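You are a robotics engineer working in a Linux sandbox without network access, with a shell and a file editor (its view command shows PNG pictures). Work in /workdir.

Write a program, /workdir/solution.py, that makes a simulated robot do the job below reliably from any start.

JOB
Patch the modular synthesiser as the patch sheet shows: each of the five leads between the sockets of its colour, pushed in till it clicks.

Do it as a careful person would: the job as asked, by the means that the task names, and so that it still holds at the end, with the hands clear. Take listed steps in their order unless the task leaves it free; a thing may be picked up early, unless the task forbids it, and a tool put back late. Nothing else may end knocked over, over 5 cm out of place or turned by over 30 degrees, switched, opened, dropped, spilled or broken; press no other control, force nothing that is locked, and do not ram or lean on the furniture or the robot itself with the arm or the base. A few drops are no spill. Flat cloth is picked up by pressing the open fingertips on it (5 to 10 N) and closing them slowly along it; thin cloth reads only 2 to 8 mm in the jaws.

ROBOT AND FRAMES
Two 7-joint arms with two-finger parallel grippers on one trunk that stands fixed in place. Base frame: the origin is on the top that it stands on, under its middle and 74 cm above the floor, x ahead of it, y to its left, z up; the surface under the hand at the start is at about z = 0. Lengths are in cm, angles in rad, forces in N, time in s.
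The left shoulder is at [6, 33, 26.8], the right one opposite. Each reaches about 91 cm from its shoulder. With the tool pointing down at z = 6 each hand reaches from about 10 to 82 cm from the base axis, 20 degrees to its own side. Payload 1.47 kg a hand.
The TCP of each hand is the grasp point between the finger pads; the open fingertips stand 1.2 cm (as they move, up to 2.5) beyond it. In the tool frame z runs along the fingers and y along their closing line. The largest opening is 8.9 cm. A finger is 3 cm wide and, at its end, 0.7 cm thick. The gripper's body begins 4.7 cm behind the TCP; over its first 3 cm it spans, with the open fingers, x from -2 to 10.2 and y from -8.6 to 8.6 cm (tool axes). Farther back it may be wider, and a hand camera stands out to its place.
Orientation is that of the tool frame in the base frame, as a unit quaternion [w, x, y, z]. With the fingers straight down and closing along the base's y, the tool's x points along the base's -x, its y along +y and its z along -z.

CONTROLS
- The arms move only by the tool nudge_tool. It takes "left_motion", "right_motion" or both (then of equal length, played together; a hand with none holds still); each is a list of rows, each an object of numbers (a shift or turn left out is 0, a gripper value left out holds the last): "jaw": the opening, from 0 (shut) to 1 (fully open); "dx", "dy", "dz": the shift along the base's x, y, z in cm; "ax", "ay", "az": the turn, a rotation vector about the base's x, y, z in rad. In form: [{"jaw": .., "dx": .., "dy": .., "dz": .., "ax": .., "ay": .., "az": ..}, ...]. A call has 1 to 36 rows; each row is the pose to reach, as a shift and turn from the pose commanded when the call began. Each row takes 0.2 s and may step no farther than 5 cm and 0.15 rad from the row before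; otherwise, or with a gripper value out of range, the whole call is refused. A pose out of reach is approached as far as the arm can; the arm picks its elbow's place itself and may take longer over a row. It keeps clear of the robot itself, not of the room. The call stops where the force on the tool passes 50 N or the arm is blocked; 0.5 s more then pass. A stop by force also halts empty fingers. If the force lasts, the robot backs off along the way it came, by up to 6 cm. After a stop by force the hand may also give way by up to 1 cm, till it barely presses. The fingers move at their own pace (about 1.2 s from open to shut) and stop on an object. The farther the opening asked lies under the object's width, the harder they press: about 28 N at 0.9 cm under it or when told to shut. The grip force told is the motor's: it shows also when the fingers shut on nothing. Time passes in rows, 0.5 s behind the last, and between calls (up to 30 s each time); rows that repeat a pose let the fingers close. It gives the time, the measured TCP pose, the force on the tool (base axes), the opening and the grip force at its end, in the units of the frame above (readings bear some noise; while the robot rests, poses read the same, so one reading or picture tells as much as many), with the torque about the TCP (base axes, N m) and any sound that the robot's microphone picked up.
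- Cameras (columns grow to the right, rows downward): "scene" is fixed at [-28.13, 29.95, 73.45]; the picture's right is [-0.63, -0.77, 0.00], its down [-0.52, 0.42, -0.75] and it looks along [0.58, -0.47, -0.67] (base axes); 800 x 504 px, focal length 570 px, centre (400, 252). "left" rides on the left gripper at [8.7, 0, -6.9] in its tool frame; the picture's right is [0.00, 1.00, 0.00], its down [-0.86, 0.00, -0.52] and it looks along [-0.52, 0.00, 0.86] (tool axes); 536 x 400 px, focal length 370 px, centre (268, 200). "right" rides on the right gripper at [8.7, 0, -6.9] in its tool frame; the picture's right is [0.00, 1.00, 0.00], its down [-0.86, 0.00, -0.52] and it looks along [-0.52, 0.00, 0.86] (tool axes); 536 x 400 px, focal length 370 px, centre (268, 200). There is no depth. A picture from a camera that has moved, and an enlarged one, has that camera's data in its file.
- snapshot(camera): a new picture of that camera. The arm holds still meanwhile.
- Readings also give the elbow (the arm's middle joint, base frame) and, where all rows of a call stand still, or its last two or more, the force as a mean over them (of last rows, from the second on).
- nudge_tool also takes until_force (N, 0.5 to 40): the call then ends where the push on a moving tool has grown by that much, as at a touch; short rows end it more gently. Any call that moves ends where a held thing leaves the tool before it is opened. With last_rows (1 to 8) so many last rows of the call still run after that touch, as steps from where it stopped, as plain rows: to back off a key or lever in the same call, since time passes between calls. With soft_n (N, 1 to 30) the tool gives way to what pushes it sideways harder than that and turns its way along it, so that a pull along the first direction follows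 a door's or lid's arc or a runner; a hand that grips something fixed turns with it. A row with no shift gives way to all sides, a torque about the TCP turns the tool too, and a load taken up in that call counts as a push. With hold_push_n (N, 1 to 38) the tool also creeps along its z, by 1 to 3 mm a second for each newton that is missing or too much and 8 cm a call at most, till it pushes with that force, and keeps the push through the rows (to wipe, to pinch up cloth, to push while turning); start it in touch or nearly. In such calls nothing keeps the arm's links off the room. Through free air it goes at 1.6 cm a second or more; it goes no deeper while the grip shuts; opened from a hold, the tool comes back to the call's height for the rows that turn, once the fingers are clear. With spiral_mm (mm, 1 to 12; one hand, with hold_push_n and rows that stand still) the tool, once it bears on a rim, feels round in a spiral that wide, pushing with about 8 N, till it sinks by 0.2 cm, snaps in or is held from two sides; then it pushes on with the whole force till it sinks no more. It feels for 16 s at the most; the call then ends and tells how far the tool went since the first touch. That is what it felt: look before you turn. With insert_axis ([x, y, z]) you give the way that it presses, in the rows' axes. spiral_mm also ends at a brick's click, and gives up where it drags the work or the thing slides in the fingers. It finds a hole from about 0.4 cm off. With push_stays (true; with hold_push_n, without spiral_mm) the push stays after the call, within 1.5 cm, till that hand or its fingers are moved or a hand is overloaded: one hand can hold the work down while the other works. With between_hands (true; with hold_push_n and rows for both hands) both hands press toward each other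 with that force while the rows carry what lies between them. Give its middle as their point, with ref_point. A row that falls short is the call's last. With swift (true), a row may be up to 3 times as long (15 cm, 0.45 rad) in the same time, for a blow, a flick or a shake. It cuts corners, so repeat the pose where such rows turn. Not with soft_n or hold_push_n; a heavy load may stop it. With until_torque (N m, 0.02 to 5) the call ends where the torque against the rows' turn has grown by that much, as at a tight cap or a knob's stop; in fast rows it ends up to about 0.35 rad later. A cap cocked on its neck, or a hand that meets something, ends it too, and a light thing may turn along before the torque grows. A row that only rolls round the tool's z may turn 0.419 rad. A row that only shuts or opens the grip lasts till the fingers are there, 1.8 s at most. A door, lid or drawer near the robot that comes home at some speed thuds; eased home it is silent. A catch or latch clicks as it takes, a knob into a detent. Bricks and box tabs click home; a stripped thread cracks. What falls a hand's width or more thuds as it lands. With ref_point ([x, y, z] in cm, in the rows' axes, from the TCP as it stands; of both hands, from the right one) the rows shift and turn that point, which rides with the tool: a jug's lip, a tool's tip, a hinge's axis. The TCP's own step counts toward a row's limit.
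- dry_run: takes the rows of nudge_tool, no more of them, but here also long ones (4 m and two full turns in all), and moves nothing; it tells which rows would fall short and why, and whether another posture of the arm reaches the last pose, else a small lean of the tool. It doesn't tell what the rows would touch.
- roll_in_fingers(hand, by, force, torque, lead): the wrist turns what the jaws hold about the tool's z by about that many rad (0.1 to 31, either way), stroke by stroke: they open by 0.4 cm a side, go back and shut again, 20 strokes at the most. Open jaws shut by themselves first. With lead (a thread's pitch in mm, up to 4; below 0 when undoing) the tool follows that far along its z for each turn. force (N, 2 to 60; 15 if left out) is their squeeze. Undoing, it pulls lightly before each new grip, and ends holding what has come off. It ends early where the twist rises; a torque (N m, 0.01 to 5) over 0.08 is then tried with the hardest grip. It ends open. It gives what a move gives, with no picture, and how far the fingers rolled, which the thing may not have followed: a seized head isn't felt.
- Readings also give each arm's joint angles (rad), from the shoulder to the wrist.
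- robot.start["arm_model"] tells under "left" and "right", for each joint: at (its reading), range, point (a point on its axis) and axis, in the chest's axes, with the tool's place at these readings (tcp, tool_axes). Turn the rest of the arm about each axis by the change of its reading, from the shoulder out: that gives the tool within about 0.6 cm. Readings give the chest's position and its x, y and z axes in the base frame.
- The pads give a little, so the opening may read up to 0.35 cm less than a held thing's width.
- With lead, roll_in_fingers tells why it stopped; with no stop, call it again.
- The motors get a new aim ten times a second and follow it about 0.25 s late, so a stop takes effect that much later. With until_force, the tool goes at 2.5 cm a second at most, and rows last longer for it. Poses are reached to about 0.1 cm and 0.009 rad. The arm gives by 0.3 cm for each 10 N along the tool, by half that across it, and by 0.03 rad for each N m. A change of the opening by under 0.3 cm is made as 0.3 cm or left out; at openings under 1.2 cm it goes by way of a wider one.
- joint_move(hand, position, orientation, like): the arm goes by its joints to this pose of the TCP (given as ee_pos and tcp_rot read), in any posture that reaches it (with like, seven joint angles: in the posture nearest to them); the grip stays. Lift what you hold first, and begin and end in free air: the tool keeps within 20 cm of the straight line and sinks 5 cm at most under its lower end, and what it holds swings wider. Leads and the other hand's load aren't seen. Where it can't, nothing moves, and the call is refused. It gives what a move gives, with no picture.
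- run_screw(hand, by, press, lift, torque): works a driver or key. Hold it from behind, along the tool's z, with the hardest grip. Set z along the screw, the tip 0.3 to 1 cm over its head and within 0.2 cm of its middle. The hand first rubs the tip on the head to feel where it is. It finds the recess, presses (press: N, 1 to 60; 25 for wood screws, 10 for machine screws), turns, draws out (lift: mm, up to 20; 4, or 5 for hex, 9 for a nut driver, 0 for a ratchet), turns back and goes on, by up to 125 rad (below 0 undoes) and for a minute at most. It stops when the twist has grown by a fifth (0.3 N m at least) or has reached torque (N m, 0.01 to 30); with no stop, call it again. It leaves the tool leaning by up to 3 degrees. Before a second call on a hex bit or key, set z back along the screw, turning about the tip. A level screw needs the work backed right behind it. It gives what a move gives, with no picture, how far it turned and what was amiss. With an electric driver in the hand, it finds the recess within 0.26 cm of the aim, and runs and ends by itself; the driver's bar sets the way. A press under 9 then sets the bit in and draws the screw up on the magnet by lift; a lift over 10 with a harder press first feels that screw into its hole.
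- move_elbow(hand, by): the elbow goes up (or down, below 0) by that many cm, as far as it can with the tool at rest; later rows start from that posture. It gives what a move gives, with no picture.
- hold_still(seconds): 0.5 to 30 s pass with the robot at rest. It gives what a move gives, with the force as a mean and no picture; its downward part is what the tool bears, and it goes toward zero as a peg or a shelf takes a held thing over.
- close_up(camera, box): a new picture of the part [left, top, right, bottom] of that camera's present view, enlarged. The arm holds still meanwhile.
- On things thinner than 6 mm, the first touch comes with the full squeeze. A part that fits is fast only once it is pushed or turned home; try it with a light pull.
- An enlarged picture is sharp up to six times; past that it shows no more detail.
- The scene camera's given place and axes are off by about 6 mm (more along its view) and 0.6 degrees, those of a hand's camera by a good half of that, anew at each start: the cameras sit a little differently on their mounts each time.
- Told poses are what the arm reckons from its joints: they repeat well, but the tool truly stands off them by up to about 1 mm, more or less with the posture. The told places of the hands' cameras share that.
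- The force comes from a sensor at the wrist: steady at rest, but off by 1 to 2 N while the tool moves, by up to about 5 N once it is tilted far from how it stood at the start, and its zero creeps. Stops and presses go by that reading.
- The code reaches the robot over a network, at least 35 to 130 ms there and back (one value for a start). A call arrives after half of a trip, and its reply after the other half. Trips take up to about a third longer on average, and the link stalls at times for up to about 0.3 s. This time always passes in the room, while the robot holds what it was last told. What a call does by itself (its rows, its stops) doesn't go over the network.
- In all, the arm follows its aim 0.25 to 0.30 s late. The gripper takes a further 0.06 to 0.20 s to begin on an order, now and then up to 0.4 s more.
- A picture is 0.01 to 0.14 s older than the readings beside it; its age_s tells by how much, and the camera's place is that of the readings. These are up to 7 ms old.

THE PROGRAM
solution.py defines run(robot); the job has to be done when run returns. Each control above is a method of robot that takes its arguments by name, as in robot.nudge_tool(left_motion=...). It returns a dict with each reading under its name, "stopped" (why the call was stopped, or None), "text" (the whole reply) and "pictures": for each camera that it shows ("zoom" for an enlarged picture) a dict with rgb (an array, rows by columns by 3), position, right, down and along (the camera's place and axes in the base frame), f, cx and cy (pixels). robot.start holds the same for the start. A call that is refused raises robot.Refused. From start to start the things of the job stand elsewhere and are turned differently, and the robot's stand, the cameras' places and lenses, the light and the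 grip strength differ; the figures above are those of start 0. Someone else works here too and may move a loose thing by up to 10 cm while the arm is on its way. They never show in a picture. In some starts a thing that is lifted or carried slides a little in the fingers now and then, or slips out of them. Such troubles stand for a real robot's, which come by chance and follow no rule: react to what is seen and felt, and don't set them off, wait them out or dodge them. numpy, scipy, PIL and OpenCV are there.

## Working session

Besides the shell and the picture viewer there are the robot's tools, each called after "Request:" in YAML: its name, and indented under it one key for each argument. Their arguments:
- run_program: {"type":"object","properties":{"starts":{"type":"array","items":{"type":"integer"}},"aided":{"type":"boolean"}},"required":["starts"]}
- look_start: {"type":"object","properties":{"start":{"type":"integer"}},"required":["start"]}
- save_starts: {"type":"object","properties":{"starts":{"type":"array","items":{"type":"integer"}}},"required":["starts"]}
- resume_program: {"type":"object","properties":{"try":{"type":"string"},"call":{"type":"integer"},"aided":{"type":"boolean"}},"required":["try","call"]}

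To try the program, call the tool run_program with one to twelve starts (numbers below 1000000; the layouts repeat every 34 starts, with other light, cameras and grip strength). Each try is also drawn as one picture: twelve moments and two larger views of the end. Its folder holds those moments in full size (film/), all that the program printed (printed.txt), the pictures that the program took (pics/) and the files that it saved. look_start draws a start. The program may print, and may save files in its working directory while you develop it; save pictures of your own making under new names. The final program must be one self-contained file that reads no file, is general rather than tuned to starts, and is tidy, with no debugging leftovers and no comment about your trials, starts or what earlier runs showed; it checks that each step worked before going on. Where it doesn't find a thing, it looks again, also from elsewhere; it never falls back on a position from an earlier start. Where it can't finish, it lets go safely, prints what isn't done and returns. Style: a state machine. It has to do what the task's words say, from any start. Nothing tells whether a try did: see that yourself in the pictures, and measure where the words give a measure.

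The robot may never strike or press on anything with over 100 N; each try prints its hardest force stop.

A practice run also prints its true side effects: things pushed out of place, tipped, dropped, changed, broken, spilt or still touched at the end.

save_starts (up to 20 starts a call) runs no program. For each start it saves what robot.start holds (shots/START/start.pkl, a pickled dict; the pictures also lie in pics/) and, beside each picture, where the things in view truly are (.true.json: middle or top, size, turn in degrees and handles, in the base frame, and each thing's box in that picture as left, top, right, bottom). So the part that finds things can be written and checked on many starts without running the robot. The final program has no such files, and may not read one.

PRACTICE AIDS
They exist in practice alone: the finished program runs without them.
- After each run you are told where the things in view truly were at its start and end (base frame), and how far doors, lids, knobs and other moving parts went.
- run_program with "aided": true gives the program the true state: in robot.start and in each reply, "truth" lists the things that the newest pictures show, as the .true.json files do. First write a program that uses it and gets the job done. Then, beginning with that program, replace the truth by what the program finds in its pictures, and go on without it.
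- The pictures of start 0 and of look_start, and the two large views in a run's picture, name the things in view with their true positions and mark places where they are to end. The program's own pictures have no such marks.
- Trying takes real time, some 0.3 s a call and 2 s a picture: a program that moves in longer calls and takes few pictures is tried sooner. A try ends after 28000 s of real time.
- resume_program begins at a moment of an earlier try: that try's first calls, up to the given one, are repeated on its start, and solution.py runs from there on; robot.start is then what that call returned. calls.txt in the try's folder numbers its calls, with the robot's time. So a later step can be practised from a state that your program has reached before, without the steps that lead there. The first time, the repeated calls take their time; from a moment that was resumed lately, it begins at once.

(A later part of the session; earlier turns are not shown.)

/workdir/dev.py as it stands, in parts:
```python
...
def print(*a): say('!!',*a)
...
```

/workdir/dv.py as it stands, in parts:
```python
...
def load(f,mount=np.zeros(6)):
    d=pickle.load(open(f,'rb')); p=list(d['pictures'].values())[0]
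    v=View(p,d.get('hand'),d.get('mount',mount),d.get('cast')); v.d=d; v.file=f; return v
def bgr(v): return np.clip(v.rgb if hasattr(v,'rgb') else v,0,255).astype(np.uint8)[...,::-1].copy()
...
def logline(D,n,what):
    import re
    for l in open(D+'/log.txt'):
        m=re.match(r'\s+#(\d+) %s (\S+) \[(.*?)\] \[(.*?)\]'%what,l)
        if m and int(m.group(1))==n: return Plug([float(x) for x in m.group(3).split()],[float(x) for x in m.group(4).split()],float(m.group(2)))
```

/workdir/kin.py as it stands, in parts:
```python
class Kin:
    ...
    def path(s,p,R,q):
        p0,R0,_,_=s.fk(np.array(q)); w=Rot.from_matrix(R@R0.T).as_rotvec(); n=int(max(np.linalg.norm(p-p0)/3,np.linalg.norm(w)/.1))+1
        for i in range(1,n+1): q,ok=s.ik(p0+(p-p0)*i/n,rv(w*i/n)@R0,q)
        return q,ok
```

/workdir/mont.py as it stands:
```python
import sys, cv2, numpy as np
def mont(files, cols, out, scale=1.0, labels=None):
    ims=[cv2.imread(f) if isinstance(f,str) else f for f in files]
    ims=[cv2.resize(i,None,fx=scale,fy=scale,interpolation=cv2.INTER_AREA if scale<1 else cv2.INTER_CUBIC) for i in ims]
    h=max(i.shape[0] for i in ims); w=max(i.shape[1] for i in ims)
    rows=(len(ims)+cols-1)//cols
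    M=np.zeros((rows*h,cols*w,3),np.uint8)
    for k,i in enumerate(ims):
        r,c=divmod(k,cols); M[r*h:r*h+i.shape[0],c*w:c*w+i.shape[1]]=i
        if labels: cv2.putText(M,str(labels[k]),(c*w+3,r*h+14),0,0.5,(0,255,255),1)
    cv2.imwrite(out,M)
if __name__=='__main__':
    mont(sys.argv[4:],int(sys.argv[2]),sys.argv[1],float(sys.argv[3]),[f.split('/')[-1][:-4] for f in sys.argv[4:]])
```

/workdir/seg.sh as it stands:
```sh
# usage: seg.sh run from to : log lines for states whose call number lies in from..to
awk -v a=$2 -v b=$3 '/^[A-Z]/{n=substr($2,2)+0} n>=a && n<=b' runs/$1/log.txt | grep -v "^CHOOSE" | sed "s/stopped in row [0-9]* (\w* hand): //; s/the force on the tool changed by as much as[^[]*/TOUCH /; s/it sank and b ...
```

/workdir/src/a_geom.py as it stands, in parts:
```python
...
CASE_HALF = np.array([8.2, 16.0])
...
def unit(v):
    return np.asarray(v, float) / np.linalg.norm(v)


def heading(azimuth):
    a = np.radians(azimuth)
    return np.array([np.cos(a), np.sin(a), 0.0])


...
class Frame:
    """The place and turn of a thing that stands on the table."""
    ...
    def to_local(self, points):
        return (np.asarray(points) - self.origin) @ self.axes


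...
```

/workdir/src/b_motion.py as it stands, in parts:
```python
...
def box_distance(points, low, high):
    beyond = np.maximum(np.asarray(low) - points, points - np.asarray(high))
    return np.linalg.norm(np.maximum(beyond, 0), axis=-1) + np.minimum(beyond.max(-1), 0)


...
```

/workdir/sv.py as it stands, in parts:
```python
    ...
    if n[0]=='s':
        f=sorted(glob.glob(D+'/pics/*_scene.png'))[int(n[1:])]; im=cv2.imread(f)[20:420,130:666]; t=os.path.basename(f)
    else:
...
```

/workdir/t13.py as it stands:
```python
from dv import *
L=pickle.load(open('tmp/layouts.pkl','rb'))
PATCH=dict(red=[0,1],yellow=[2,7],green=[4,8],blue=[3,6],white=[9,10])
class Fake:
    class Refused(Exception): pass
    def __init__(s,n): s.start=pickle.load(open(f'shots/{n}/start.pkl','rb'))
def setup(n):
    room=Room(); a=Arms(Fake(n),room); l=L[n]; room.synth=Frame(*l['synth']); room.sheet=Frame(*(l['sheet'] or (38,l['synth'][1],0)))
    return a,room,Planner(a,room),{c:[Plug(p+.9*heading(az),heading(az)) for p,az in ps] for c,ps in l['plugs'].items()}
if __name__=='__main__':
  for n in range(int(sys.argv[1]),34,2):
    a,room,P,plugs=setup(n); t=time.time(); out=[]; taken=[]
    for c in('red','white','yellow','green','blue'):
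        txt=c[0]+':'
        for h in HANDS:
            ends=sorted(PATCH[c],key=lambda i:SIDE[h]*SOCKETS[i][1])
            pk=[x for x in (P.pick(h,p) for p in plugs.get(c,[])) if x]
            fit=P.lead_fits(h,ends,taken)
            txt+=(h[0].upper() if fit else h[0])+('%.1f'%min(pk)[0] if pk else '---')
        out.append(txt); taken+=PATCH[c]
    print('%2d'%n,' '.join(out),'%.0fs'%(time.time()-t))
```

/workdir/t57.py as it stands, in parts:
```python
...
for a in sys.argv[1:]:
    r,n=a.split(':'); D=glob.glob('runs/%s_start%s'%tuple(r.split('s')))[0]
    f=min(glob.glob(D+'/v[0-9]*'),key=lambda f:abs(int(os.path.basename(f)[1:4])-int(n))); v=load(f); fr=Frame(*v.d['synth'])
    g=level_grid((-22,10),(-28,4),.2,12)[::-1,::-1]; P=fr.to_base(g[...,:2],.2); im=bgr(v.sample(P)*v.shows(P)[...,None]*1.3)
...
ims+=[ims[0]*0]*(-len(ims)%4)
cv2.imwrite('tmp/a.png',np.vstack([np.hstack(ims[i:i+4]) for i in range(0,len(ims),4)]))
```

```bash
cd /workdir; echo; bash seg.sh 027_start53 233 290 170; echo; bash seg.sh 027_start59 157 300 170 | grep -v "standing\|TOUCH.*d0"; bash seg.sh 027_start45 77 127 170
```

```text
INSERT_FIRST #233 t=450 yellow right 
   #238 TOUCH 'left', [19.33, 18.8, 9.31], [0.3, -0.1, 0.1], 1.24)] d-0.00
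   #240 held_plug 0.75 [ 0.07 -0.03  3.37] [0.41 0.   0.91] err [ 0.2  -0.03 -0.1 ] tilt 0/1
   #242 TOUCH 'left', [20.67, 18.55, 8.43], [0.2, -0.3, 0.4], 1.24)] d0.88
   #244 standing 1.03 [19.57 17.81  5.32] [-0. -0. -1.] err [0.17 0.11 0.02] tilt 0/0
   #247 TOUCH ['heard: snap'] [('left', [20.14, 18.17, 7.65], [0.6, 0.0, 0.3], 1.24)] d1.60
   #249 standing 1.00 [19.57 17.81  4.77] [-0. -0. -1.] err [ 0.07  0.11 -0.03] tilt 0/0
TAKE #253 t=483 yellow right 
   #261 plug_in_air 0.61 [19.68  7.94 23.77] [ 0.02 -0.62 -0.79] err [ 0.16 -0.   -0.02] tilt 38/38
!! TAKE: the yellow plug has turned in the fingers
RECOVER #262 t=494 yellow right 
TAKE #268 t=504 yellow right 
   #276 plug_in_air 0.84 [19.56  7.84 23.87] [ 0.02 -0.61 -0.79] err [ 0.14 -0.01  0.09] tilt 37/38
   #279 TOUCH 'left', [19.08, 9.3, 26.83], [-0.7, 1.1, -0.6], 3.4)] 
!! TAKE: something is in the way of the plug
RECOVER #280 t=517 yellow right 
TAKE #286 t=525 yellow right 
   #294 plug_in_air 0.89 [19.6   7.87 23.79] [-0.   -0.64 -0.77] err [ 0.21  0.05 -0.02] tilt 40/40
   #297 TOUCH 'left', [19.27, 9.49, 26.58], [0.1, 0.8, -0.6], 3.43)] 
!! TAKE: something is in the way of the plug

CATCH #157 t=328 green right 
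   plug_in_air none
   #171 plug_in_air 0.87 [ 26.25 -15.37  26.13] [-0.08  0.36 -0.93] err [ 0.03 -0.09 -0.04] tilt 22/24
!! CATCH: the green plug hangs awry
RECOVER #172 t=351 green right 
CATCH #180 t=364 green right 
   #191 plug_in_air 0.83 [ 21.96 -14.07  21.63] [-0.09  0.4  -0.91] err [ 0.05 -0.03 -0.05] tilt 24/24
   #193 plug_in_air 0.84 [ 21.98 -14.08  21.62] [-0.1   0.39 -0.92] err [ 0.07 -0.03 -0.06] tilt 23/24
INSERT_FIRST #197 t=384 green right 
   #204 held_plug 0.80 [0.01 0.09 3.39] [0.4  0.   0.92] err [0.02 0.08 0.01] tilt 0/3
   #208 SANK 'left', [17.98, 0.94, 8.63], [2.0, 0.3, 0.4], 1.16)] d0.71
   #229 TOUCH 'left', [18.15, 0.19, 8.32], [-1.3, -3.1, 0.5], 1.16)] d1.22
   #246  ['heard: snap'] [('left', [18.17, 0.22, 7.69], [-6.4, 9.6, 28.9], 1.16)] d1.85
TAKE #252 t=484 green right 
   #259 plug_in_air 0.79 [ 18.2  -10.41  23.75] [ 0.02 -0.68 -0.74] err [ 0.09 -0.2  -0.19] tilt 43/41
!! TAKE: the green plug has turned in the fingers
RECOVER #260 t=494 green right 
TAKE #268 t=506 green right 
   #278 plug_in_air 0.83 [21.66 -9.58 23.85] [ 0.22 -0.66 -0.72] err [ 0.26 -0.08 -0.11] tilt 44/42
   #281 TOUCH 'left', [20.71, -7.92, 26.56], [1.0, 1.2, 0.9], 3.36)] 
!! TAKE: something is in the way of the plug
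RECOVER #282 t=523 green right 
TAKE #290 t=534 green right 
   #299 the held thing left the tool; the commanded  ['heard: thud'] [('left', [16.66, -5.86, 28.98], [1.2, 0.5, 0.5], 4.96)] 
!! TAKE: the held thing left the tool; the commanded pose is now the measured one
RECOVER #300 t=546 green right 
INSERT_FIRST #77 t=139 white left 
   #82 TOUCH 'right', [22.17, -18.15, 9.56], [-0.5, -1.3, 1.1], 1.23)] d-0.19
   #84 held_plug 0.76 [-0.45 -0.    3.89] [0.39 0.   0.92] err [-0.04  0.   -0.01] tilt 1/1
   #86 TOUCH 'right', [23.89, -18.33, 8.74], [-0.1, -1.4, 0.7], 1.23)] d0.88
   #88 standing 0.66 [ 22.61 -16.85   5.33] [-0. -0. -1.] err [-0.09  0.05  0.03] tilt 0/0
   #91 TOUCH ['heard: snap'] [('right', [23.09, -17.36, 7.61], [-0.3, -1.1, 0.9], 1.23)] d1.63
   #93 standing 0.71 [ 22.61 -16.85   4.78] [-0. -0. -1.] err [ 0.01  0.05 -0.02] tilt 0/0
TAKE #97 t=172 white left 
   #104 plug_in_air 0.59 [22.63 -6.8  23.71] [ 0.03  0.8  -0.6 ] err [ 0.   -0.02  0.05] tilt 53/60
!! TAKE: the white plug has turned in the fingers
RECOVER #105 t=181 white left 
TAKE #111 t=191 white left 
   #118 plug_in_air 0.56 [22.41 -6.8  23.51] [-0.06  0.82 -0.57] err [-0.13  0.07 -0.27] tilt 55/60
INSERT_SECOND #127 t=210 white left 
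   #132 TOUCH 'right', [20.81, -11.35, 9.01], [-0.5, -0.3, 0.0], 1.2)] d0.25
   #134 held_plug 0.71 [0.41 0.   2.81] [0.36 0.   0.93] err [0.   0.03 0.02] tilt 6/7
   #136 TOUCH 'right', [22.26, -11.49, 8.3], [-0.3, -0.5, -0.2], 1.2)] d0.70
   #138 standing 0.73 [ 22.32 -11.87   5.55] [-0. -0. -1.] err [0.02 0.13 0.05] tilt 0/3
   #141 TOUCH ['heard: snap'] [('right', [22.28, -11.13, 8.0], [-1.1, 1.1, 0.6], 1.2)] d1.33
   #143 standing 0.70 [ 22.32 -11.87   4.88] [-0. -0. -1.] err [0.02 0.03 0.08] tilt 0/1
```

```bash
cd /workdir && bash seg.sh 027_start36 305 440 200 | grep -v "^   #.*plug_in_air"; bash seg.sh 027_start36 536 700 200; echo; bash seg.sh 027_start38 370 480 200
```

```text
PICK #317 t=594 red right ['pin', (0, 0)]
   #327 refine_lying 0.97 [  7.93 -10.77   0.6 ] [-1.   -0.03 -0.01] err [-0.07 -0.04  0.  ] tilt 89/90
   #333 TOUCH 'right', [8.1, -10.8, 12.16], [0.6, -0.1, -0.3], 0.35)] 
!! PICK: the red lead is caught
RECOVER #335 t=628 red right 
SEARCH #344 t=642 red right 
   [22.14  1.5   0.  ] 3.94411831616099 set() {'red': [([8.0, -10.0],), ([8.0, -15.0],)], 'yellow': [], 'green': [], 'blue': [([23.0, 33.0], 'yellow'), ([22.0, 37.0],)], 'white': []}
FREE #356 t=658 red right 
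   #364 TOUCH 'left', [21.38, 19.18, 5.05], [0.4, 0.1, -0.2], 4.97)] 
   #366 TOUCH 'right', [23.8, -16.1, 5.15], [0.4, -0.5, 0.2], 4.97)] 
   #367  'left', [21.22, 23.12, 5.07], [0.1, -0.5, 0.0], 4.97), ('right', [23.51, -12.38, 5.09], [5.5, -18.8, 2.9], 4.69)] 
SEARCH #370 t=699 red right 
   [21.87  5.15  0.  ] 4.282852767559068 set() {'red': [([9.0, -12.0],), ([8.0, -15.0],)], 'yellow': [], 'green': [], 'blue': [([23.0, 33.0], 'yellow'), ([22.0, 37.0],)], 'white': []}
PICK #383 t=717 red right ['pin', (0, -8)]
   #388 refine_lying 0.84 [  9.32 -11.73   0.56] [-0.71 -0.71 -0.04] err [ 0.05  0.01 -0.31] tilt 88/101
   #394 TOUCH 'right', [12.04, -12.27, 18.51], [0.3, 0.2, 0.0], 0.32)] 
   #395 TOUCH 'right', [8.62, -12.32, 6.76], [-0.4, 0.5, 3.2], 0.32)] 
!! PICK: the red lead is caught
RECOVER #396 t=748 red right 
SEARCH #404 t=761 red right 
   [21.92  5.13  0.  ] 4.57660574429712 set() {'red': [([7.0, -19.0],), ([5.0, -12.0],)], 'yellow': [], 'green': [], 'blue': [([23.0, 33.0], 'yellow'), ([22.0, 37.0],)], 'white': []}
FREE #417 t=778 red right 
PICK #418 t=778 red right ['pin', (0, -8)]
   refine_lying none
CLEAR #427 t=791 blue left ['barrel', (0, -25)]
   #434 refine_lying 0.92 [23.4  32.59  0.56] [-0.97 -0.22 -0.03] err [ 0.07 -0.01 -0.02] tilt 88/90
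PUT_BACK #439 t=817 blue right 
PICK #536 t=1045 red right ['pin', (0, -8)]
   #546 refine_lying 0.64 [  6.44 -12.24   0.71] [-0.75 -0.65  0.12] err [ 0.22  0.34 -1.69] tilt 97/122
!! PICK: the right hand does not hold the red plug
RECOVER #551 t=1071 red right 
SEARCH #559 t=1084 red right 
   [21.94  5.09  0.  ] 4.537399641726256 set() {'red': [([7.0, -19.0],), ([5.0, -12.0],)], 'yellow': [], 'green': [], 'blue': [], 'white': []}
PICK #572 t=1103 red right ['pin', (0, -8)]
   #579 refine_lying 0.60 [  6.58 -12.56   0.6 ] [-0.69 -0.72 -0.03] err [ 0.4   0.09 -1.56] tilt 88/122
!! PICK: the right hand does not hold the red plug
RECOVER #584 t=1122 red right 
SEARCH #591 t=1134 red right 
   [21.93  5.11  0.  ] 4.558965708169961 set() {'red': [([7.0, -19.0],), ([5.0, -12.0],)], 'yellow': [], 'green': [], 'blue': [], 'white': []}
PICK #604 t=1151 red right ['pin', (0, -8)]
   #611 refine_lying 0.64 [  6.54 -12.67   0.62] [-0.67 -0.74 -0.02] err [ 0.35  0.1  -1.56] tilt 89/120
!! PICK: the right hand does not hold the red plug
RECOVER #616 t=1170 red right 
SEARCH #623 t=1182 red right 
   [21.94  5.12  0.  ] 4.542259752434937 set() {'red': [([7.0, -19.0],), ([5.0, -12.0],)], 'yellow': [], 'green': [], 'blue': [], 'white': []}
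PICK #636 t=1199 red right ['pin', (0, -8)]
   #643 refine_lying 0.67 [  6.5  -12.76   0.61] [-0.67 -0.74 -0.03] err [ 0.3   0.11 -1.47] tilt 88/119
!! PICK: the right hand does not hold the red plug
RECOVER #648 t=1218 red right 
SEARCH #655 t=1230 red right 
   [21.96  5.1   0.  ] 4.550821156186172 set() {'red': [([7.0, -19.0],), ([5.0, -12.0],)], 'yellow': [], 'green': [], 'blue': [], 'white': []}
PICK #668 t=1250 red right ['pin', (0, -8)]
   #675 refine_lying 0.69 [  6.45 -12.8    0.61] [-0.67 -0.74 -0.04] err [ 0.25  0.07 -1.45] tilt 88/118
CLEAR #676 t=1259 red right ['barrel', (0, 0)]
   #679 refine_lying 0.55 [  6.47 -12.34   0.64] [-0.75 -0.66 -0.03] err [ 0.34  0.45 -1.43] tilt 88/118
   #685 TOUCH 'right', [16.41, -18.38, 10.71], [-0.5, 1.3, -0.4], 1.15)] 
!! CLEAR: the red lead is caught

PICK #374 t=690 red right ['pin', (0, 0)]
   #383 refine_lying 1.05 [ 9.18 -9.3   0.59] [-0.94  0.33 -0.01] err [-0.07  0.   -0.  ] tilt 89/90
   #389 TOUCH 'right', [11.46, -8.76, 17.34], [0.7, -0.4, -2.0], 0.32)] 
!! PICK: the red lead is caught
RECOVER #391 t=727 red right 
!! RECOVER: the right hand has no way back
RECOVER #396 t=733 red right 
!! RECOVER: the right hand has no way back
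RECOVER #400 t=737 red right 
!! RECOVER: the right hand has no way back
RECOVER #403 t=740 red right 
!! RECOVER: the right hand has no way back
RECOVER #406 t=744 red right 
SEARCH #416 t=759 red right 
   [25.03 -1.96  0.  ] -3.5870810513630476 set() {'red': [([8.0, -12.0],), ([4.0, -16.0],)], 'yellow': [], 'green': [], 'blue': [([21.0, 27.0], 'yellow'), ([20.0, 31.0],)], 'white': []}
FREE #435 t=786 red right 
   #443 TOUCH 'left', [26.58, 15.63, 5.09], [1.3, 1.1, 0.8], 4.96)] 
   #445 TOUCH 'right', [24.41, -19.66, 5.1], [0.5, -1.5, 0.1], 5.04)] 
   #446  'left', [26.82, 19.48, 5.14], [0.9, 3.7, 2.9], 4.96), ('right', [24.58, -15.77, 5.11], [2.3, -22.8, 9.6], 4.56)] 
SEARCH #449 t=825 red right 
   [25.17  1.85  0.  ] -3.868420824613651 set() {'red': [([5.0, -16.0],), ([9.0, -13.0],)], 'yellow': [], 'green': [], 'blue': [([21.0, 27.0], 'yellow'), ([20.0, 31.0],)], 'white': []}
PICK #461 t=841 red right ['pin', (9, -8)]
   #466 refine_lying 0.93 [  8.83 -12.95   0.55] [-0.99 -0.09 -0.06] err [ 0.02  0.03 -0.3 ] tilt 87/71
PICK #467 t=850 red right ['pin', (9, -8)]
   #470 refine_lying 0.94 [  8.82 -12.96   0.56] [-0.99 -0.09 -0.05] err [ 0.02  0.02 -0.29] tilt 87/71
   #476 the held thing left the tool; the commanded  'right', [9.54, -13.1, 13.62], [0.5, 0.0, 0.2], 0.0)] 
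!! PICK: the held thing left the tool; the commanded pose is now the measured one
```

```bash
cd /workdir && cat > sc.py <<'EOF'
# usage: sc.py run:call ... -> montage of the scene pictures taken at (or just after) those log call numbers, or views 'run:vN'
from dv import *
ims=[]
for a in sys.argv[1:]:
    r,n=a.split(':'); D=glob.glob('runs/%s_start%s'%tuple(r.split('s')))[0]
    if n[0]=='v':
        f=min(glob.glob(D+'/v[0-9]*'),key=lambda f:abs(int(os.path.basename(f)[1:4])-int(n[1:]))); im=cv2.resize(bgr(load(f)),(536,400)); lab=os.path.basename(f)
    else:
        fs=sorted(glob.glob(D+'/pics/*_scene.png'),key=lambda f:int(os.path.basename(f).split('_')[0]))[1:]
        st=[(l.split()[0],int(l.split()[1][1:])) for l in open(D+'/log.txt') if l[0].isupper() and l.split()[1][0]=='#']
        ends=[(b[1],a[0]) for a,b in zip(st,st[1:]+[('',9999)]) if a[0] not in('CHOOSE','SURVEY')][:len(fs)]
        k=min(range(len(ends)),key=lambda k:abs(ends[k][0]-int(n))); im=cv2.imread(fs[k])[50:450,130:666]; lab='after %s #%d'%ends[k][::-1]
    im=(255*(im/255.)**.75).astype(np.uint8); im=cv2.resize(im,(480,358),interpolation=cv2.INTER_AREA); cv2.putText(im,r+' '+lab,(4,16),0,.5,(255,0,255)); ims.append(im)
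ims+=[ims[0]*0]*(-len(ims)%3 if len(ims)>3 else 0)
cv2.imwrite('tmp/a.png',np.vstack([np.hstack(ims[i:i+3]) for i in range(0,len(ims),3)]))
EOF
grep "^[A-Z]" runs/027_start36/log.txt | awk '{printf "%s%s ",$1,$2}' | cut -c300-1200
```

```text
SEARCH#344 CHOOSE#356 FREE#356 SEARCH#370 CHOOSE#383 PICK#383 RECOVER#396 SEARCH#404 CHOOSE#417 FREE#417 CHOOSE#418 PICK#418 CHOOSE#427 CLEAR#427 PUT_BACK#439 CHOOSE#448 PICK#448 CATCH#462 INSERT_FIRST#484 TAKE#504 INSERT_SECOND#521 CHOOSE#536 PICK#536 RECOVER#551 SEARCH#559 CHOOSE#572 PICK#572 RECOVER#584 SEARCH#591 CHOOSE#604 PICK#604 RECOVER#616 SEARCH#623 CHOOSE#636 PICK#636 RECOVER#648 SEARCH#655 CHOOSE#668 PICK#668 CHOOSE#676 CLEAR#676 END8 
```

```bash
cd /workdir && python sc.py 027s36:335 027s36:v345 027s36:v372 027s36:396 027s36:v406 027s36:v546 027s38:391 027s38:v420 027s38:v452; ls runs/027_start36/v3[3-9]* runs/027_start36/v4[01]* | xargs -n1 basename | tr '\n' ' '
```

```text
v350_search_red.pkl v352_search_red.pkl v354_search_red.pkl v376_search_red.pkl v378_search_red.pkl v380_search_red.pkl v388_pick_red.pkl v410_search_red.pkl v412_search_red.pkl v414_search_red.pkl 
```

View /workdir/tmp/a.png

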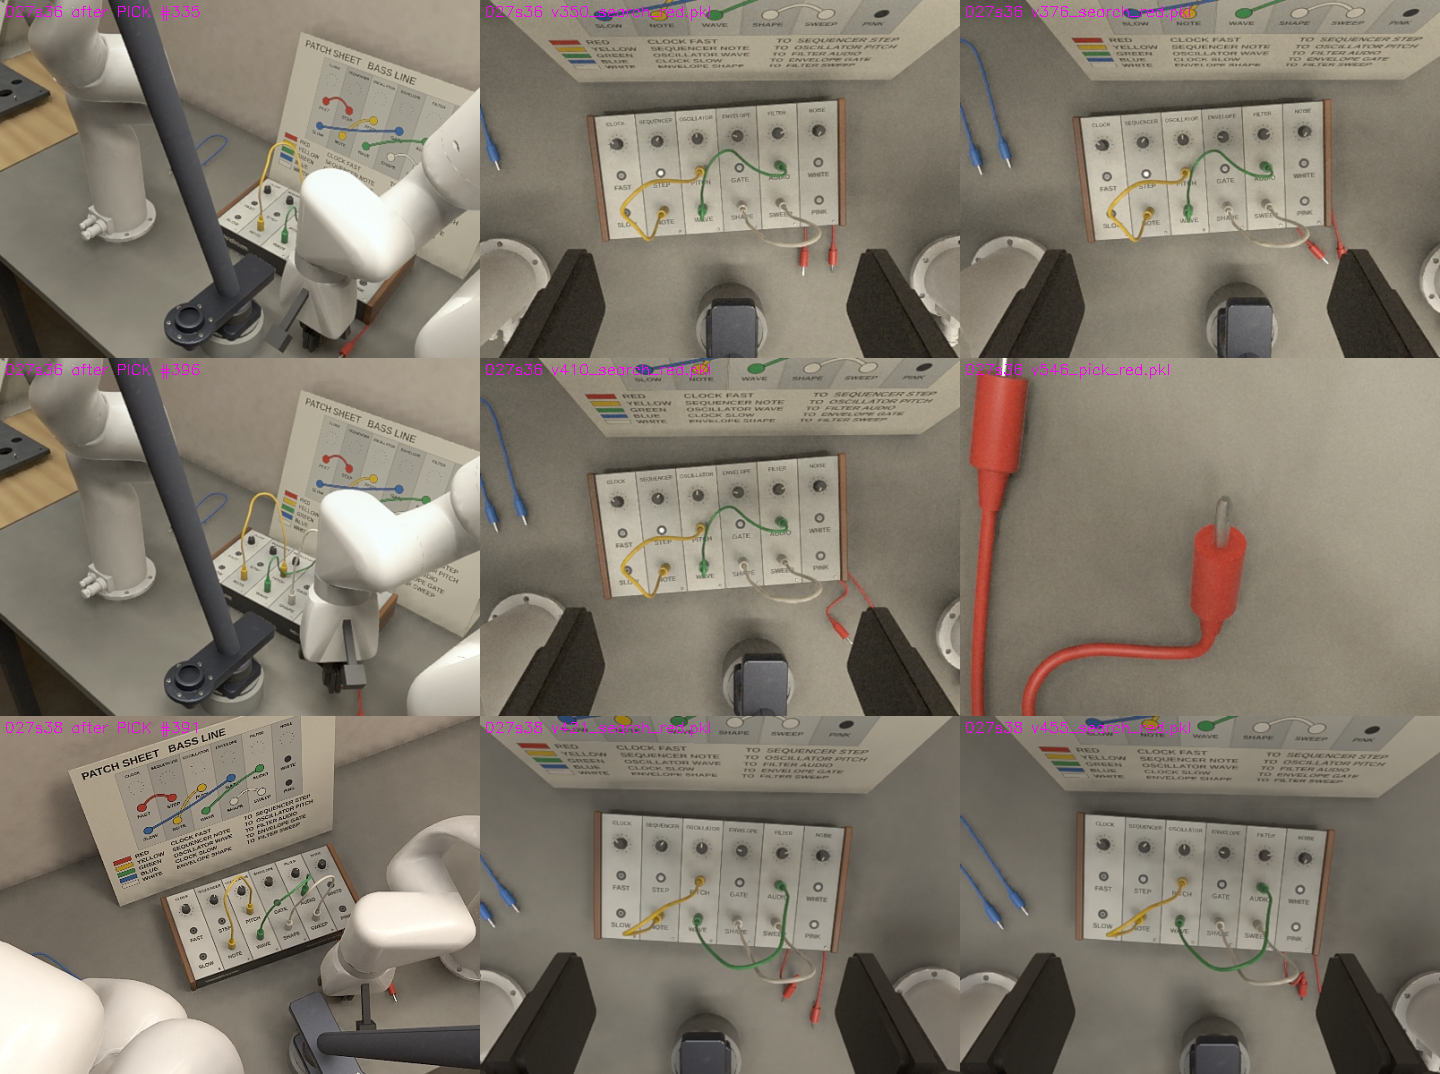

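```bash
cd /workdir && f=$(grep -l "oscil" runs/*/printed.txt | tail -3); echo $f; for x in $f; do echo $x; grep -v "^tilt" $x | cut -c1-330 | head -24; done
```

```text
runs/011_start2/printed.txt runs/012_start2/printed.txt
runs/011_start2/printed.txt
[30.21 12.08  7.77] F [-0.1, 0.4, 0.0] w 0.0 None [][('red mini ', [[11.1, -10.6, 0.6], [11.2, -14.8, 0.6], [24.1, -13.9, 0.2], [24.0, -10.9, 0.2]]), ('red mini ', [8.9, -10.7, 0.6]), ('red mini ', [9.0, -14.9, 0.6]), ('oscillato', [26.5, 4.3, 5.5]), ('envelope ', [26.8, -0.7, 5.5])]
[30.21 12.06  7.69] F [0.1, 0.3, 0.0] w 0.0 None []
[30.24 12.03  7.57] F [-0.1, 0.2, 0.2] w 0.0 None []
[30.23 12.04  7.37] F [0.1, 0.1, -0.1] w 0.0 None []
[30.25 12.06  7.28] F [0.1, 0.0, 1.0] w 0.0 None []
[30.25 12.06  7.27] F [-1.1, 2.0, 5.6] w 0.0 None []
[30.26 12.05  7.27] F [-2.0, 3.0, 8.4] w 0.0 None []
[30.26 12.05  7.27] F [-3.4, 5.1, 13.8] w 0.0 None []
[30.28 12.05  7.25] F [-7.2, 10.0, 31.5] w 0.0 None []
[30.28 12.    7.26] F [-0.3, 0.1, 1.3] w 0.0 stopped in row 2 (left hand): the force on the too []
[30.29 12.01  7.24] F [-4.3, 8.3, 25.4] w 0.0 None []
[30.34 11.99  7.33] F [0.9, -1.0, 1.1] w 0.0 stopped in row 2 (left hand): the force on the too []
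[30.37 11.99  7.23] F [-6.6, 13.3, 36.9] w 0.0 None []
[30.38 11.98  7.22] F [3.3, -0.7, 5.6] w 0.0 stopped in row 2 (left hand): the force on the too [][('red mini ', [[11.1, -10.6, 0.6], [11.2, -14.8, 0.6], [24.1, -13.9, 0.2], [24.0, -10.9, 0.2]]), ('red mini ', [8.9, -10.7, 0.6]), ('red mini ', [9.0, -14.9, 0.6]), ('oscillato', [26.5, 4.3, 5.5]), ('envelope ', [26.8, -0.7, 5.5])]
[  9.25 -14.89   2.68] F [-0.1, -0.3, 0.4] w 1.15 None []
[  6.03 -14.89   3.04] F [-0.1, -0.2, -0.1] w 1.15 None [][('red mini ', [[8.0, -14.9, 0.9], [21.8, -16.2, 0.2], [22.3, -13.3, 0.2], [11.1, -10.6, 0.6]]), ('red mini ', [8.9, -10.7, 0.6]), ('red mini ', [5.8, -14.9, 0.9]), ('sequencer', [26.2, 9.3, 5.5]), ('clock kno', [25.9, 14.3, 5.5]), ('oscillato', [26.5, 4.3, 5.5])]
[  3.04 -14.9    3.  ] F [-0.1, -0.1, 0.1] w 1.15 None [][('red mini ', [[5.0, -14.9, 0.9], [19.6, -17.2, 0.2], [19.3, -12.3, 0.2], [11.1, -10.6, 0.6]]), ('red mini ', [8.9, -10.7, 0.6]), ('red mini ', [2.8, -14.9, 0.9]), ('sequencer', [26.2, 9.3, 5.5]), ('clock kno', [25.9, 14.3, 5.5]), ('oscillato', [26.5, 4.3, 5.5])]
[  0.02 -14.88   3.01] F [0.3, -0.1, 0.2] w 1.15 None [][('red mini ', [[2.0, -14.8, 0.9], [16.7, -17.6, 0.2], [18.2, -11.8, 0.2], [2.0, -14.8, 0.9]]), ('red mini ', [8.9, -10.7, 0.6]), ('red mini ', [-0.2, -14.9, 0.9]), ('sequencer', [26.2, 9.3, 5.5]), ('clock kno', [25.9, 14.3, 5.5]), ('oscillato', [26.5, 4.3, 5.5])]
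[ -2.94 -14.87   2.97] F [0.1, 0.0, 0.1] w 1.15 None [][('red mini ', [[-1.0, -14.8, 0.8], [-1.0, -14.8, 0.8], [16.1, -15.6, 0.2], [17.6, -10.9, 0.2]]), ('red mini ', [8.9, -10.7, 0.6]), ('red mini ', [-3.2, -14.9, 0.9]), ('sequencer', [26.2, 9.3, 5.5]), ('clock kno', [25.9, 14.3, 5.5]), ('oscillato', [26.5, 4.3, 5.5])]
[ -5.9  -14.84   2.93] F [3.3, 0.5, 0.0] w 1.15 None [][('red mini ', [[-3.8, -14.8, 0.9], [-3.8, -14.8, 0.9], [18.1, -11.9, 0.2], [18.0, -11.3, 0.2]]), ('red mini ', [9.6, -9.0, 0.6]), ('red mini ', [-6.1, -14.8, 0.9]), ('sequencer', [26.2, 9.3, 5.5]), ('clock kno', [25.9, 14.3, 5.5]), ('oscillato', [26.5, 4.3, 5.5])]
[ -5.7  -14.89   7.31] F [4.6, 0.4, -1.7] w 1.15 stopped in row 6 (right hand): the force on the to [][('red mini ', [[-3.6, -14.8, 5.1], [-3.6, -14.8, 5.1], [18.0, -11.9, 0.2], [17.9, -11.3, 0.2]]), ('red mini ', [9.8, -8.7, 0.6]), ('red mini ', [-5.9, -14.9, 5.2]), ('sequencer', [26.2, 9.3, 5.5]), ('clock kno', [25.9, 14.3, 5.
[ -2.85 -14.95  15.44] F [3.0, 0.4, -3.4] w 1.15 stopped in row 10 (right hand): the force on the t [][('red mini ', [[-0.8, -14.9, 13.1], [-0.8, -14.9, 13.1], [16.1, -11.2, 0.2], [15.5, -10.1, 0.2]]), ('red mini ', [8.3, -7.3, 0.6]), ('red mini ', [-3.1, -14.9, 13.3]), ('clock kno', [25.8, 14.3, 5.5]), ('sequencer', [25.7, 9.3,
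[ -2.63 -14.85  16.6 ] F [2.9, 0.2, -3.5] w 1.15 stopped in row 3 (right hand): the force on the to [][('red mini ', [[-0.6, -14.8, 14.2], [-0.6, -14.8, 14.2], [15.5, -11.0, 0.2], [14.2, -9.3, 0.2]]), ('red mini ', [8.1, -6.8, 0.7]), ('red mini ', [-2.9, -14.9, 14.5]), ('clock kno', [25.8, 14.3, 5.5]), ('sequencer', [25.6, 9.3, 
[30.32 12.01 10.22] F [0.3, 0.2, -0.3] w 0.0 None [][('red mini ', [[-0.6, -14.8, 14.2], [-0.6, -14.8, 14.2], [15.5, -11.0, 0.2], [14.2, -9.3, 0.2]]), ('red mini ', [8.1, -6.8, 0.7]), ('red mini ', [-3.0, -14.9, 14.5]), ('clock kno', [25.8, 14.3, 5.5]), ('sequencer', [25.6, 9.3, 5.5]), ('oscillato', [25.4, 4.3, 5.5])]
runs/012_start2/printed.txt
[21.07 19.51  5.89] F [-0.2, 0.8, 0.3] w 5.27 stopped in row 11 (left hand): the force []
[ 23.45 -16.3    4.19] F [0.6, -1.4, 0.2] w 5.33 stopped in row 10 (right hand): the forc []
[21.13 16.62  6.9 ] F [0.1, 0.5, -0.4] w 5.27 stopped in row 14 (left hand): the force []
[ 23.65 -19.53   5.47] F [-0.2, -0.4, 0.2] w 5.27 stopped in row 14 (left hand): the force [][('red m', [[11.1, -10.7, 0.6], [11.3, -15.0, 0.6], [24.1, -14.4, 0.2], [24.0, -11.4, 0.2]]), ('red m', [8.9, -10.7, 0.6]), ('red m', [9.1, -14.9, 0.6])]
.648]
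right_elbow: [-6.1, -36.9, 53.7]
left joints allow a turn about the tool's z of: [6.283, -0.349]
right joints allow a turn about the tool's z of: [0.0, -4.712]
chest position: [0.01, 0.01, 26.79]
chest axes: [[1.0, -0.0001, 0.0], [0.0001, 1.0, 0.0], [0.0, 0.0, 1.0]]
head pan, tilt: [0.18, 1.166]
stops so far: 1, the hardest at 50 N
stopped in row 14 (left hand): the force on the tool passed its limit at 50 N (the readings are from after the stop); the commanded pose is now the measured one
[21.31 16.55  6.36] F [-0.1, 1.3, -0.9] w 5.27 stopped in row 4 (left hand): the force  []
[ 23.78 -19.13   4.83] F [-0.1, -1.4, 0.7] w 5.27 stopped in row 4 (left hand): the force  [][('red m', [[11.1, -10.7, 0.6], [11.3, -15.0, 0.6], [24.1, -14.4, 0.2], [24.0, -11.4, 0.2]]), ('red m', [8.9, -10.7, 0.6]), ('red m', [9.1, -14.9, 0.6])]
[ 16.38 -15.96  19.9 ] F [0.3, -0.3, 0.2] w 0.0 None []
[ 16.38 -15.96  19.9 ] F [0.3, -0.5, 0.2] w 0.0 None [][('red m', [[11.1, -10.7, 0.6], [11.3, -15.0, 0.6], [24.1, -14.4, 0.2], [24.0, -11.4, 0.2]]), ('red m', [8.9, -10.7, 0.6]), ('red m', [9.1, -14.9, 0.6]), ('oscil', [26.6, 1.5, 5.5])]
[ 16.38 -15.96  19.9 ] F [0.2, -0.3, 0.1] w 0.0 None [][('red m', [[11.1, -10.7, 0.6], [11.3, -15.0, 0.6], [24.1, -14.4, 0.2], [24.0, -11.4, 0.2]]), ('red m', [8.9, -10.7, 0.6]), ('red m', [9.1, -14.9, 0.6]), ('oscil', [26.6, 1.5, 5.5])]
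[ 16.38 -15.96  19.9 ] F [0.2, -0.5, 0.1] w 0.0 None [][('red m', [[11.1, -10.7, 0.6], [11.3, -15.0, 0.6], [24.1, -14.4, 0.2], [24.0, -11.4, 0.2]]), ('red m', [8.9, -10.7, 0.6]), ('red m', [9.1, -14.9, 0.6]), ('oscil', [26.6, 1.5, 5.5])]
```

```bash
cd /workdir && cat > t61.py <<'EOF'
from t13 import *
for n in range(34):
    F=Frame(*L[n]['synth'])
    for c,ps in L[n]['plugs'].items():
        if len(ps)<2: 
            p,az=ps[0]; line=F.to_local(p-np.outer(np.arange(0,19),heading(az)))
            d=box_distance(line,np.r_[-CASE_HALF,-9],np.r_[CASE_HALF,9]).min()
            if d<4.2: print(n,c,'one plug only; strand to case %.1f'%d,line[0].round(1),line[-1].round(1))
            continue
        mid=(ps[0][0]+ps[1][0])/2; ax=unit(heading(ps[0][1])+heading(ps[1][1]))
        line=F.to_local(mid-np.outer(np.arange(0,16.5,.25),ax)); line[:,2]=0
        d=box_distance(line,np.r_[-CASE_HALF,-9],np.r_[CASE_HALF,9]).min()-2.1
        if d<0:
            feet=np.array([(x,y,0) for x in(-6.3,6.3) for y in(-13.7,13.7)]); D=np.linalg.norm(line[:,None]-feet,axis=-1).min(0)
            print(n,c,'under by %.1f'%-d,'feet',D.round(1),'from',line[0,:2].round(1),'to',line[-1,:2].round(1),'gap %.1f'%np.linalg.norm(ps[0][0]-ps[1][0]))
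EOF
python t61.py; bash seg.sh 027_start45 246 400 220 | grep -v "plug_in_air"; bash seg.sh 027_start65 218 290 200;  bash seg.sh 027_start37 316 420 200
```

```text
2 red under by 4.6 feet [ 0.2 27.2  4.7 28. ] from [-14.7 -13.1] to [  1.6 -13.9] gap 4.2
3 red under by 2.6 feet [ 6.5 31.2  2.5 29.2] from [ -9.9 -22.9] to [  4.6 -15.5] gap 4.3
PICK #246 t=420 yellow left ['pin', (0, 0)]
   #251 refine_lying 1.07 [10.59 10.94  0.59] [-0.91  0.41 -0.03] err [-0.09 -0.03  0.01] tilt 88/90
   #257 TOUCH 'left', [12.57, 11.58, 17.18], [1.4, -1.3, -3.9], 0.36)] 
!! PICK: the yellow lead is caught
RECOVER #259 t=452 yellow left 
SEARCH #266 t=463 yellow left 
   [26.49 -9.09  0.  ] 4.011192315901694 set() {'red': [([32.0, -36.0],), ([34.0, -39.0],)], 'yellow': [([9.0, 9.0], 'yellow'), ([8.0, 7.0],)], 'green': [], 'blue': [([19.0, 20.0],), ([19.0, 24.0],)], 'white': []}
FREE #278 t=480 yellow left 
   #285 TOUCH 'left', [25.7, 8.56, 5.09], [0.4, 1.2, 0.2], 5.01)] 
   #287 TOUCH 'right', [28.21, -26.67, 5.06], [-0.5, -1.3, 0.3], 5.01)] 
   #288 LIMIT at 50 'left', [26.18, 5.54, 5.44], [-0.3, 0.3, 0.4], 4.97), ('right', [28.53, -31.15, 5.13], [-0.3, -0.9, 0.0], 5.01)] 
SEARCH #291 t=518 yellow left 
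   [ 26.54 -12.01   0.  ] 3.49496397021349 set() {'red': [([32.0, -36.0],), ([34.0, -39.0],)], 'yellow': [([10.0, 12.0],), ([9.0, 5.0],)], 'green': [], 'blue': [([19.0, 24.0],), ([19.0, 20.0],)], 'white': []}
PICK #303 t=536 yellow right ['pin', (0, 0)]
   #310 refine_lying 0.94 [10.82 12.13  0.65] [-0.75  0.66  0.05] err [ 0.1  -0.07 -0.29] tilt 93/101
   #316 TOUCH 'right', [11.92, 11.04, 14.38], [1.4, -0.7, -2.4], 0.33)] 
!! PICK: the yellow lead is caught
RECOVER #318 t=565 yellow right 
SEARCH #328 t=579 yellow right 
   [ 26.51 -12.03   0.  ] 3.836612724887701 set() {'red': [([34.0, -39.0],), ([32.0, -36.0],)], 'yellow': [([11.0, 13.0],), ([8.0, 3.0],)], 'green': [], 'blue': [([19.0, 24.0],), ([19.0, 20.0],)], 'white': []}
FREE #352 t=612 yellow right 
PICK #353 t=612 yellow left ['pin', (0, -8)]
   #357 refine_lying 0.99 [10.71 12.61  0.66] [-0.72  0.69  0.04] err [-0.05 -0.01 -0.08] tilt 92/93
   #363 TOUCH 'left', [13.08, 13.63, 17.68], [0.4, -0.6, -1.6], 0.36)] 
!! PICK: the yellow lead is caught
RECOVER #365 t=642 yellow left 
SEARCH #373 t=654 yellow left 
   [ 26.53 -12.03   0.  ] 3.4730241941005437 set() {'red': [([34.0, -39.0],), ([32.0, -36.0],)], 'yellow': [([10.0, 13.0],), ([8.0, -1.0],)], 'green': [], 'blue': [([19.0, 24.0],), ([19.0, 20.0],)], 'white': []}
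FREE #386 t=673 yellow left 
PICK #387 t=673 red right ['pin', (0, 0)]
   #390 refine_lying 0.92 [ 31.72 -35.66   0.62] [-0.88 -0.48  0.01] err [ 0.   -0.02  0.01] tilt 91/90
CATCH #397 t=705 red right 
!! CATCH: the red plug does not hang still
PICK #218 t=387 yellow left ['pin', (0, 0)]
   #224 refine_lying 1.10 [20.78 13.74  0.6 ] [-0.86  0.51 -0.01] err [-0.05  0.08  0.01] tilt 89/90
   #230 TOUCH 'left', [19.87, 14.5, 14.88], [-0.2, -0.1, -0.2], 0.37)] 
!! PICK: the yellow lead is caught
RECOVER #232 t=420 yellow left 
SEARCH #239 t=431 yellow left 
   [ 24.66 -11.51   0.  ] -8.780764224753023 set() {'red': [([19.0, -36.0],), ([18.0, -32.0],)], 'yellow': [([20.0, 14.0],), ([19.0, 9.0],)], 'green': [], 'blue': [([10.0, 26.0],), ([10.0, 22.0],)], '
FREE #252 t=450 yellow left 
PICK #253 t=450 yellow left ['pin', (0, 0)]
   #257 refine_lying 0.95 [18.85  8.75  0.66] [-0.96  0.29  0.05] err [ 0.01 -0.11  0.02] tilt 93/90
CATCH #264 t=482 yellow left 
   #273 plug_in_air 0.91 [22.68  0.28 21.67] [ 0.08 -0.08 -0.99] err [ 0.01 -0.04  0.07] tilt 7/7
   #275 plug_in_air 0.78 [22.66  0.23 21.62] [ 0.08 -0.11 -0.99] err [-0.01 -0.07  0.01] tilt 8/7
!! CATCH: the right hand does not hold the yellow plug
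RECOVER #279 t=506 yellow left 
CATCH #286 t=518 yellow left 
   #296 plug_in_air 0.91 [23.03  0.72 21.6 ] [ 0.1  -0.08 -0.99] err [ 0.04  0.1  -0.01] tilt 8/7
   #298 plug_in_air 0.88 [23.    0.71 21.55] [ 0.07 -0.1  -0.99] err [ 0.03  0.11 -0.06] tilt 7/7
!! CATCH: the right hand does not hold the yellow plug
CLEAR #316 t=574 red right ['barrel', (0, -25)]
   #322 refine_lying 0.92 [  8.97 -20.25   0.53] [-0.92 -0.38 -0.05] err [-0.1  -0.   -0.02] tilt 87/90
PUT_BACK #327 t=596 red left 
   #329 TOUCH 'right', [14.07, -19.89, 16.95], [0.4, 0.7, -2.2], 1.15)] 
!! PUT_BACK: the red lead is caught
RECOVER #330 t=611 red left 
   #333  ['heard: thud'] [('right', [14.05, -19.89, 16.95], [-0.6, -0.1, -0.6], 2.56)] 
SEARCH #337 t=623 red left 
   [20.04  4.26  0.  ] -4.6597671792973 set() {'red': [([9.0, -21.0],), ([8.0, -15.0],)], 'yellow': [], 'green': [], 'blue': [([24.0, 43.0],), ([24.0, 38.0],)], 'white': []}
FREE #363 t=659 red left 
   #371 TOUCH 'left', [21.96, 21.94, 5.06], [0.0, 1.5, -0.7], 5.0)] 
   #373 TOUCH 'right', [19.03, -13.3, 5.12], [-0.6, -0.7, -0.1], 5.0)] 
   #374 LIMIT at 5 'left', [22.22, 25.75, 5.11], [0.1, 0.3, -0.6], 5.0), ('right', [19.24, -9.53, 5.4], [-0.6, -0.7, -0.6], 5.04)] 
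SEARCH #377 t=698 red left 
   [20.07  7.95  0.  ] -4.4405300883736505 set() {'red': [([8.0, -15.0],), ([9.0, -21.0],)], 'yellow': [], 'green': [], 'blue': [([24.0, 38.0],), ([24.0, 43.0],)], 'white': []}
CLEAR #401 t=731 red right ['barrel', (0, -25)]
   #405 refine_lying 0.90 [  7.88 -15.29   0.55] [-0.95 -0.32 -0.04] err [-0.07 -0.09 -0.01] tilt 88/90
PICK #415 t=765 red right ['pin', (0, 0)]
   #418 refine_lying 0.92 [ 21.62 -14.59   0.58] [-0.96  0.29 -0.01] err [-0.02 -0.05 -0.  ] tilt 89/90Traceback (most recent call last):
  File "/workdir/t61.py", line 6, in <module>
    p,az=ps[0]; line=F.to_local(p-np.outer(np.arange(0,19),heading(az)))
         ~~^^^
IndexError: list index out of range
```

```bash
cd /workdir && sed -i 's/        if len(ps)<2: /        if not ps: print(n,c,"no plugs in truth"); continue\n        if len(ps)<2:/' t61.py && python t61.py; for s in 45 37; do grep -A3 "^$( [ $s = 45 ] && echo 287 || echo 373) " runs/027_start$s/calls.txt | head -4; done
```

```text
2 red under by 4.6 feet [ 0.2 27.2  4.7 28. ] from [-14.7 -13.1] to [  1.6 -13.9] gap 4.2
3 red under by 2.6 feet [ 6.5 31.2  2.5 29.2] from [ -9.9 -22.9] to [  4.6 -15.5] gap 4.3
3 white no plugs in truth
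4 red under by 4.3 feet [ 0.1 26.5  4.4 29.7] from [-13.1 -11.9] to [  2.6 -16.1] gap 4.2
9 green no plugs in truth
11 yellow under by 6.5 feet [26.   0.8 26.2  7.1] from [-14.9  19.1] to [-0.5 11.6] gap 4.2
12 red under by 6.5 feet [ 3.3 26.6  4.8 25.7] from [-11.  -21.4] to [  1.9 -11.6] gap 4.2
13 red under by 1.1 feet [11.9 33.2  4.  27.2] from [  1.8 -22.5] to [ 14.4 -12.3] gap 4.3
14 yellow no plugs in truth
17 yellow under by 6.0 feet [27.2  3.9 26.1  4.3] from [-10.7  21.9] to [ 2.3 12.1] gap 4.2
20 red no plugs in truth
24 green under by 4.5 feet [ 1.4 27.4  9.8 29. ] from [-17.4 -22. ] to [ -3.5 -13.6] gap 4.2
25 green under by 3.0 feet [ 2.6 29.4  6.5 29.5] from [-16.  -18.2] to [ -0.1 -15.1] gap 4.2
31 yellow under by 2.8 feet [32.1  6.7 28.7  2. ] from [-6.6 21. ] to [ 8.5 14.9] gap 4.2
32 yellow under by 7.6 feet [23.4  2.8 24.8 10. ] from [-17.9  14.9] to [-2.7  9.4] gap 4.2
33 green no plugs in truth
287 508.9 s nudge_tool
288 514.1 s nudge_tool
289 515.1 s nudge_tool
290 517.6 s nudge_tool
373 688.8 s nudge_tool
374 694.0 s nudge_tool
375 695.3 s nudge_tool
376 697.9 s nudge_tool
```

```bash
cd /workdir && ls runs/027_start45/v2[4-9]* runs/027_start45/v3[0-8]* | xargs -n1 basename | tr '\n' ' '; python sc.py 027s45:259 027s45:v272 027s45:v297 027s45:v336 027s37:330 027s37:v345 027s37:v385 027s65:232 027s65:v245
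```

```text
v243_insert_second_green.pkl v251_pick_yellow.pkl v271_search_yellow.pkl v273_search_yellow.pkl v275_search_yellow.pkl v296_search_yellow.pkl v298_search_yellow.pkl v300_search_yellow.pkl v310_pick_yellow.pkl v332_search_yellow.pkl v334_search_yellow.pkl v337_search_yellow.pkl v339_search_yellow.pkl v343_search_yellow.pkl v347_search_yellow.pkl v349_search_yellow.pkl v357_pick_yellow.pkl v379_search_yellow.pkl v381_search_yellow.pkl v383_search_yellow.pkl 
```

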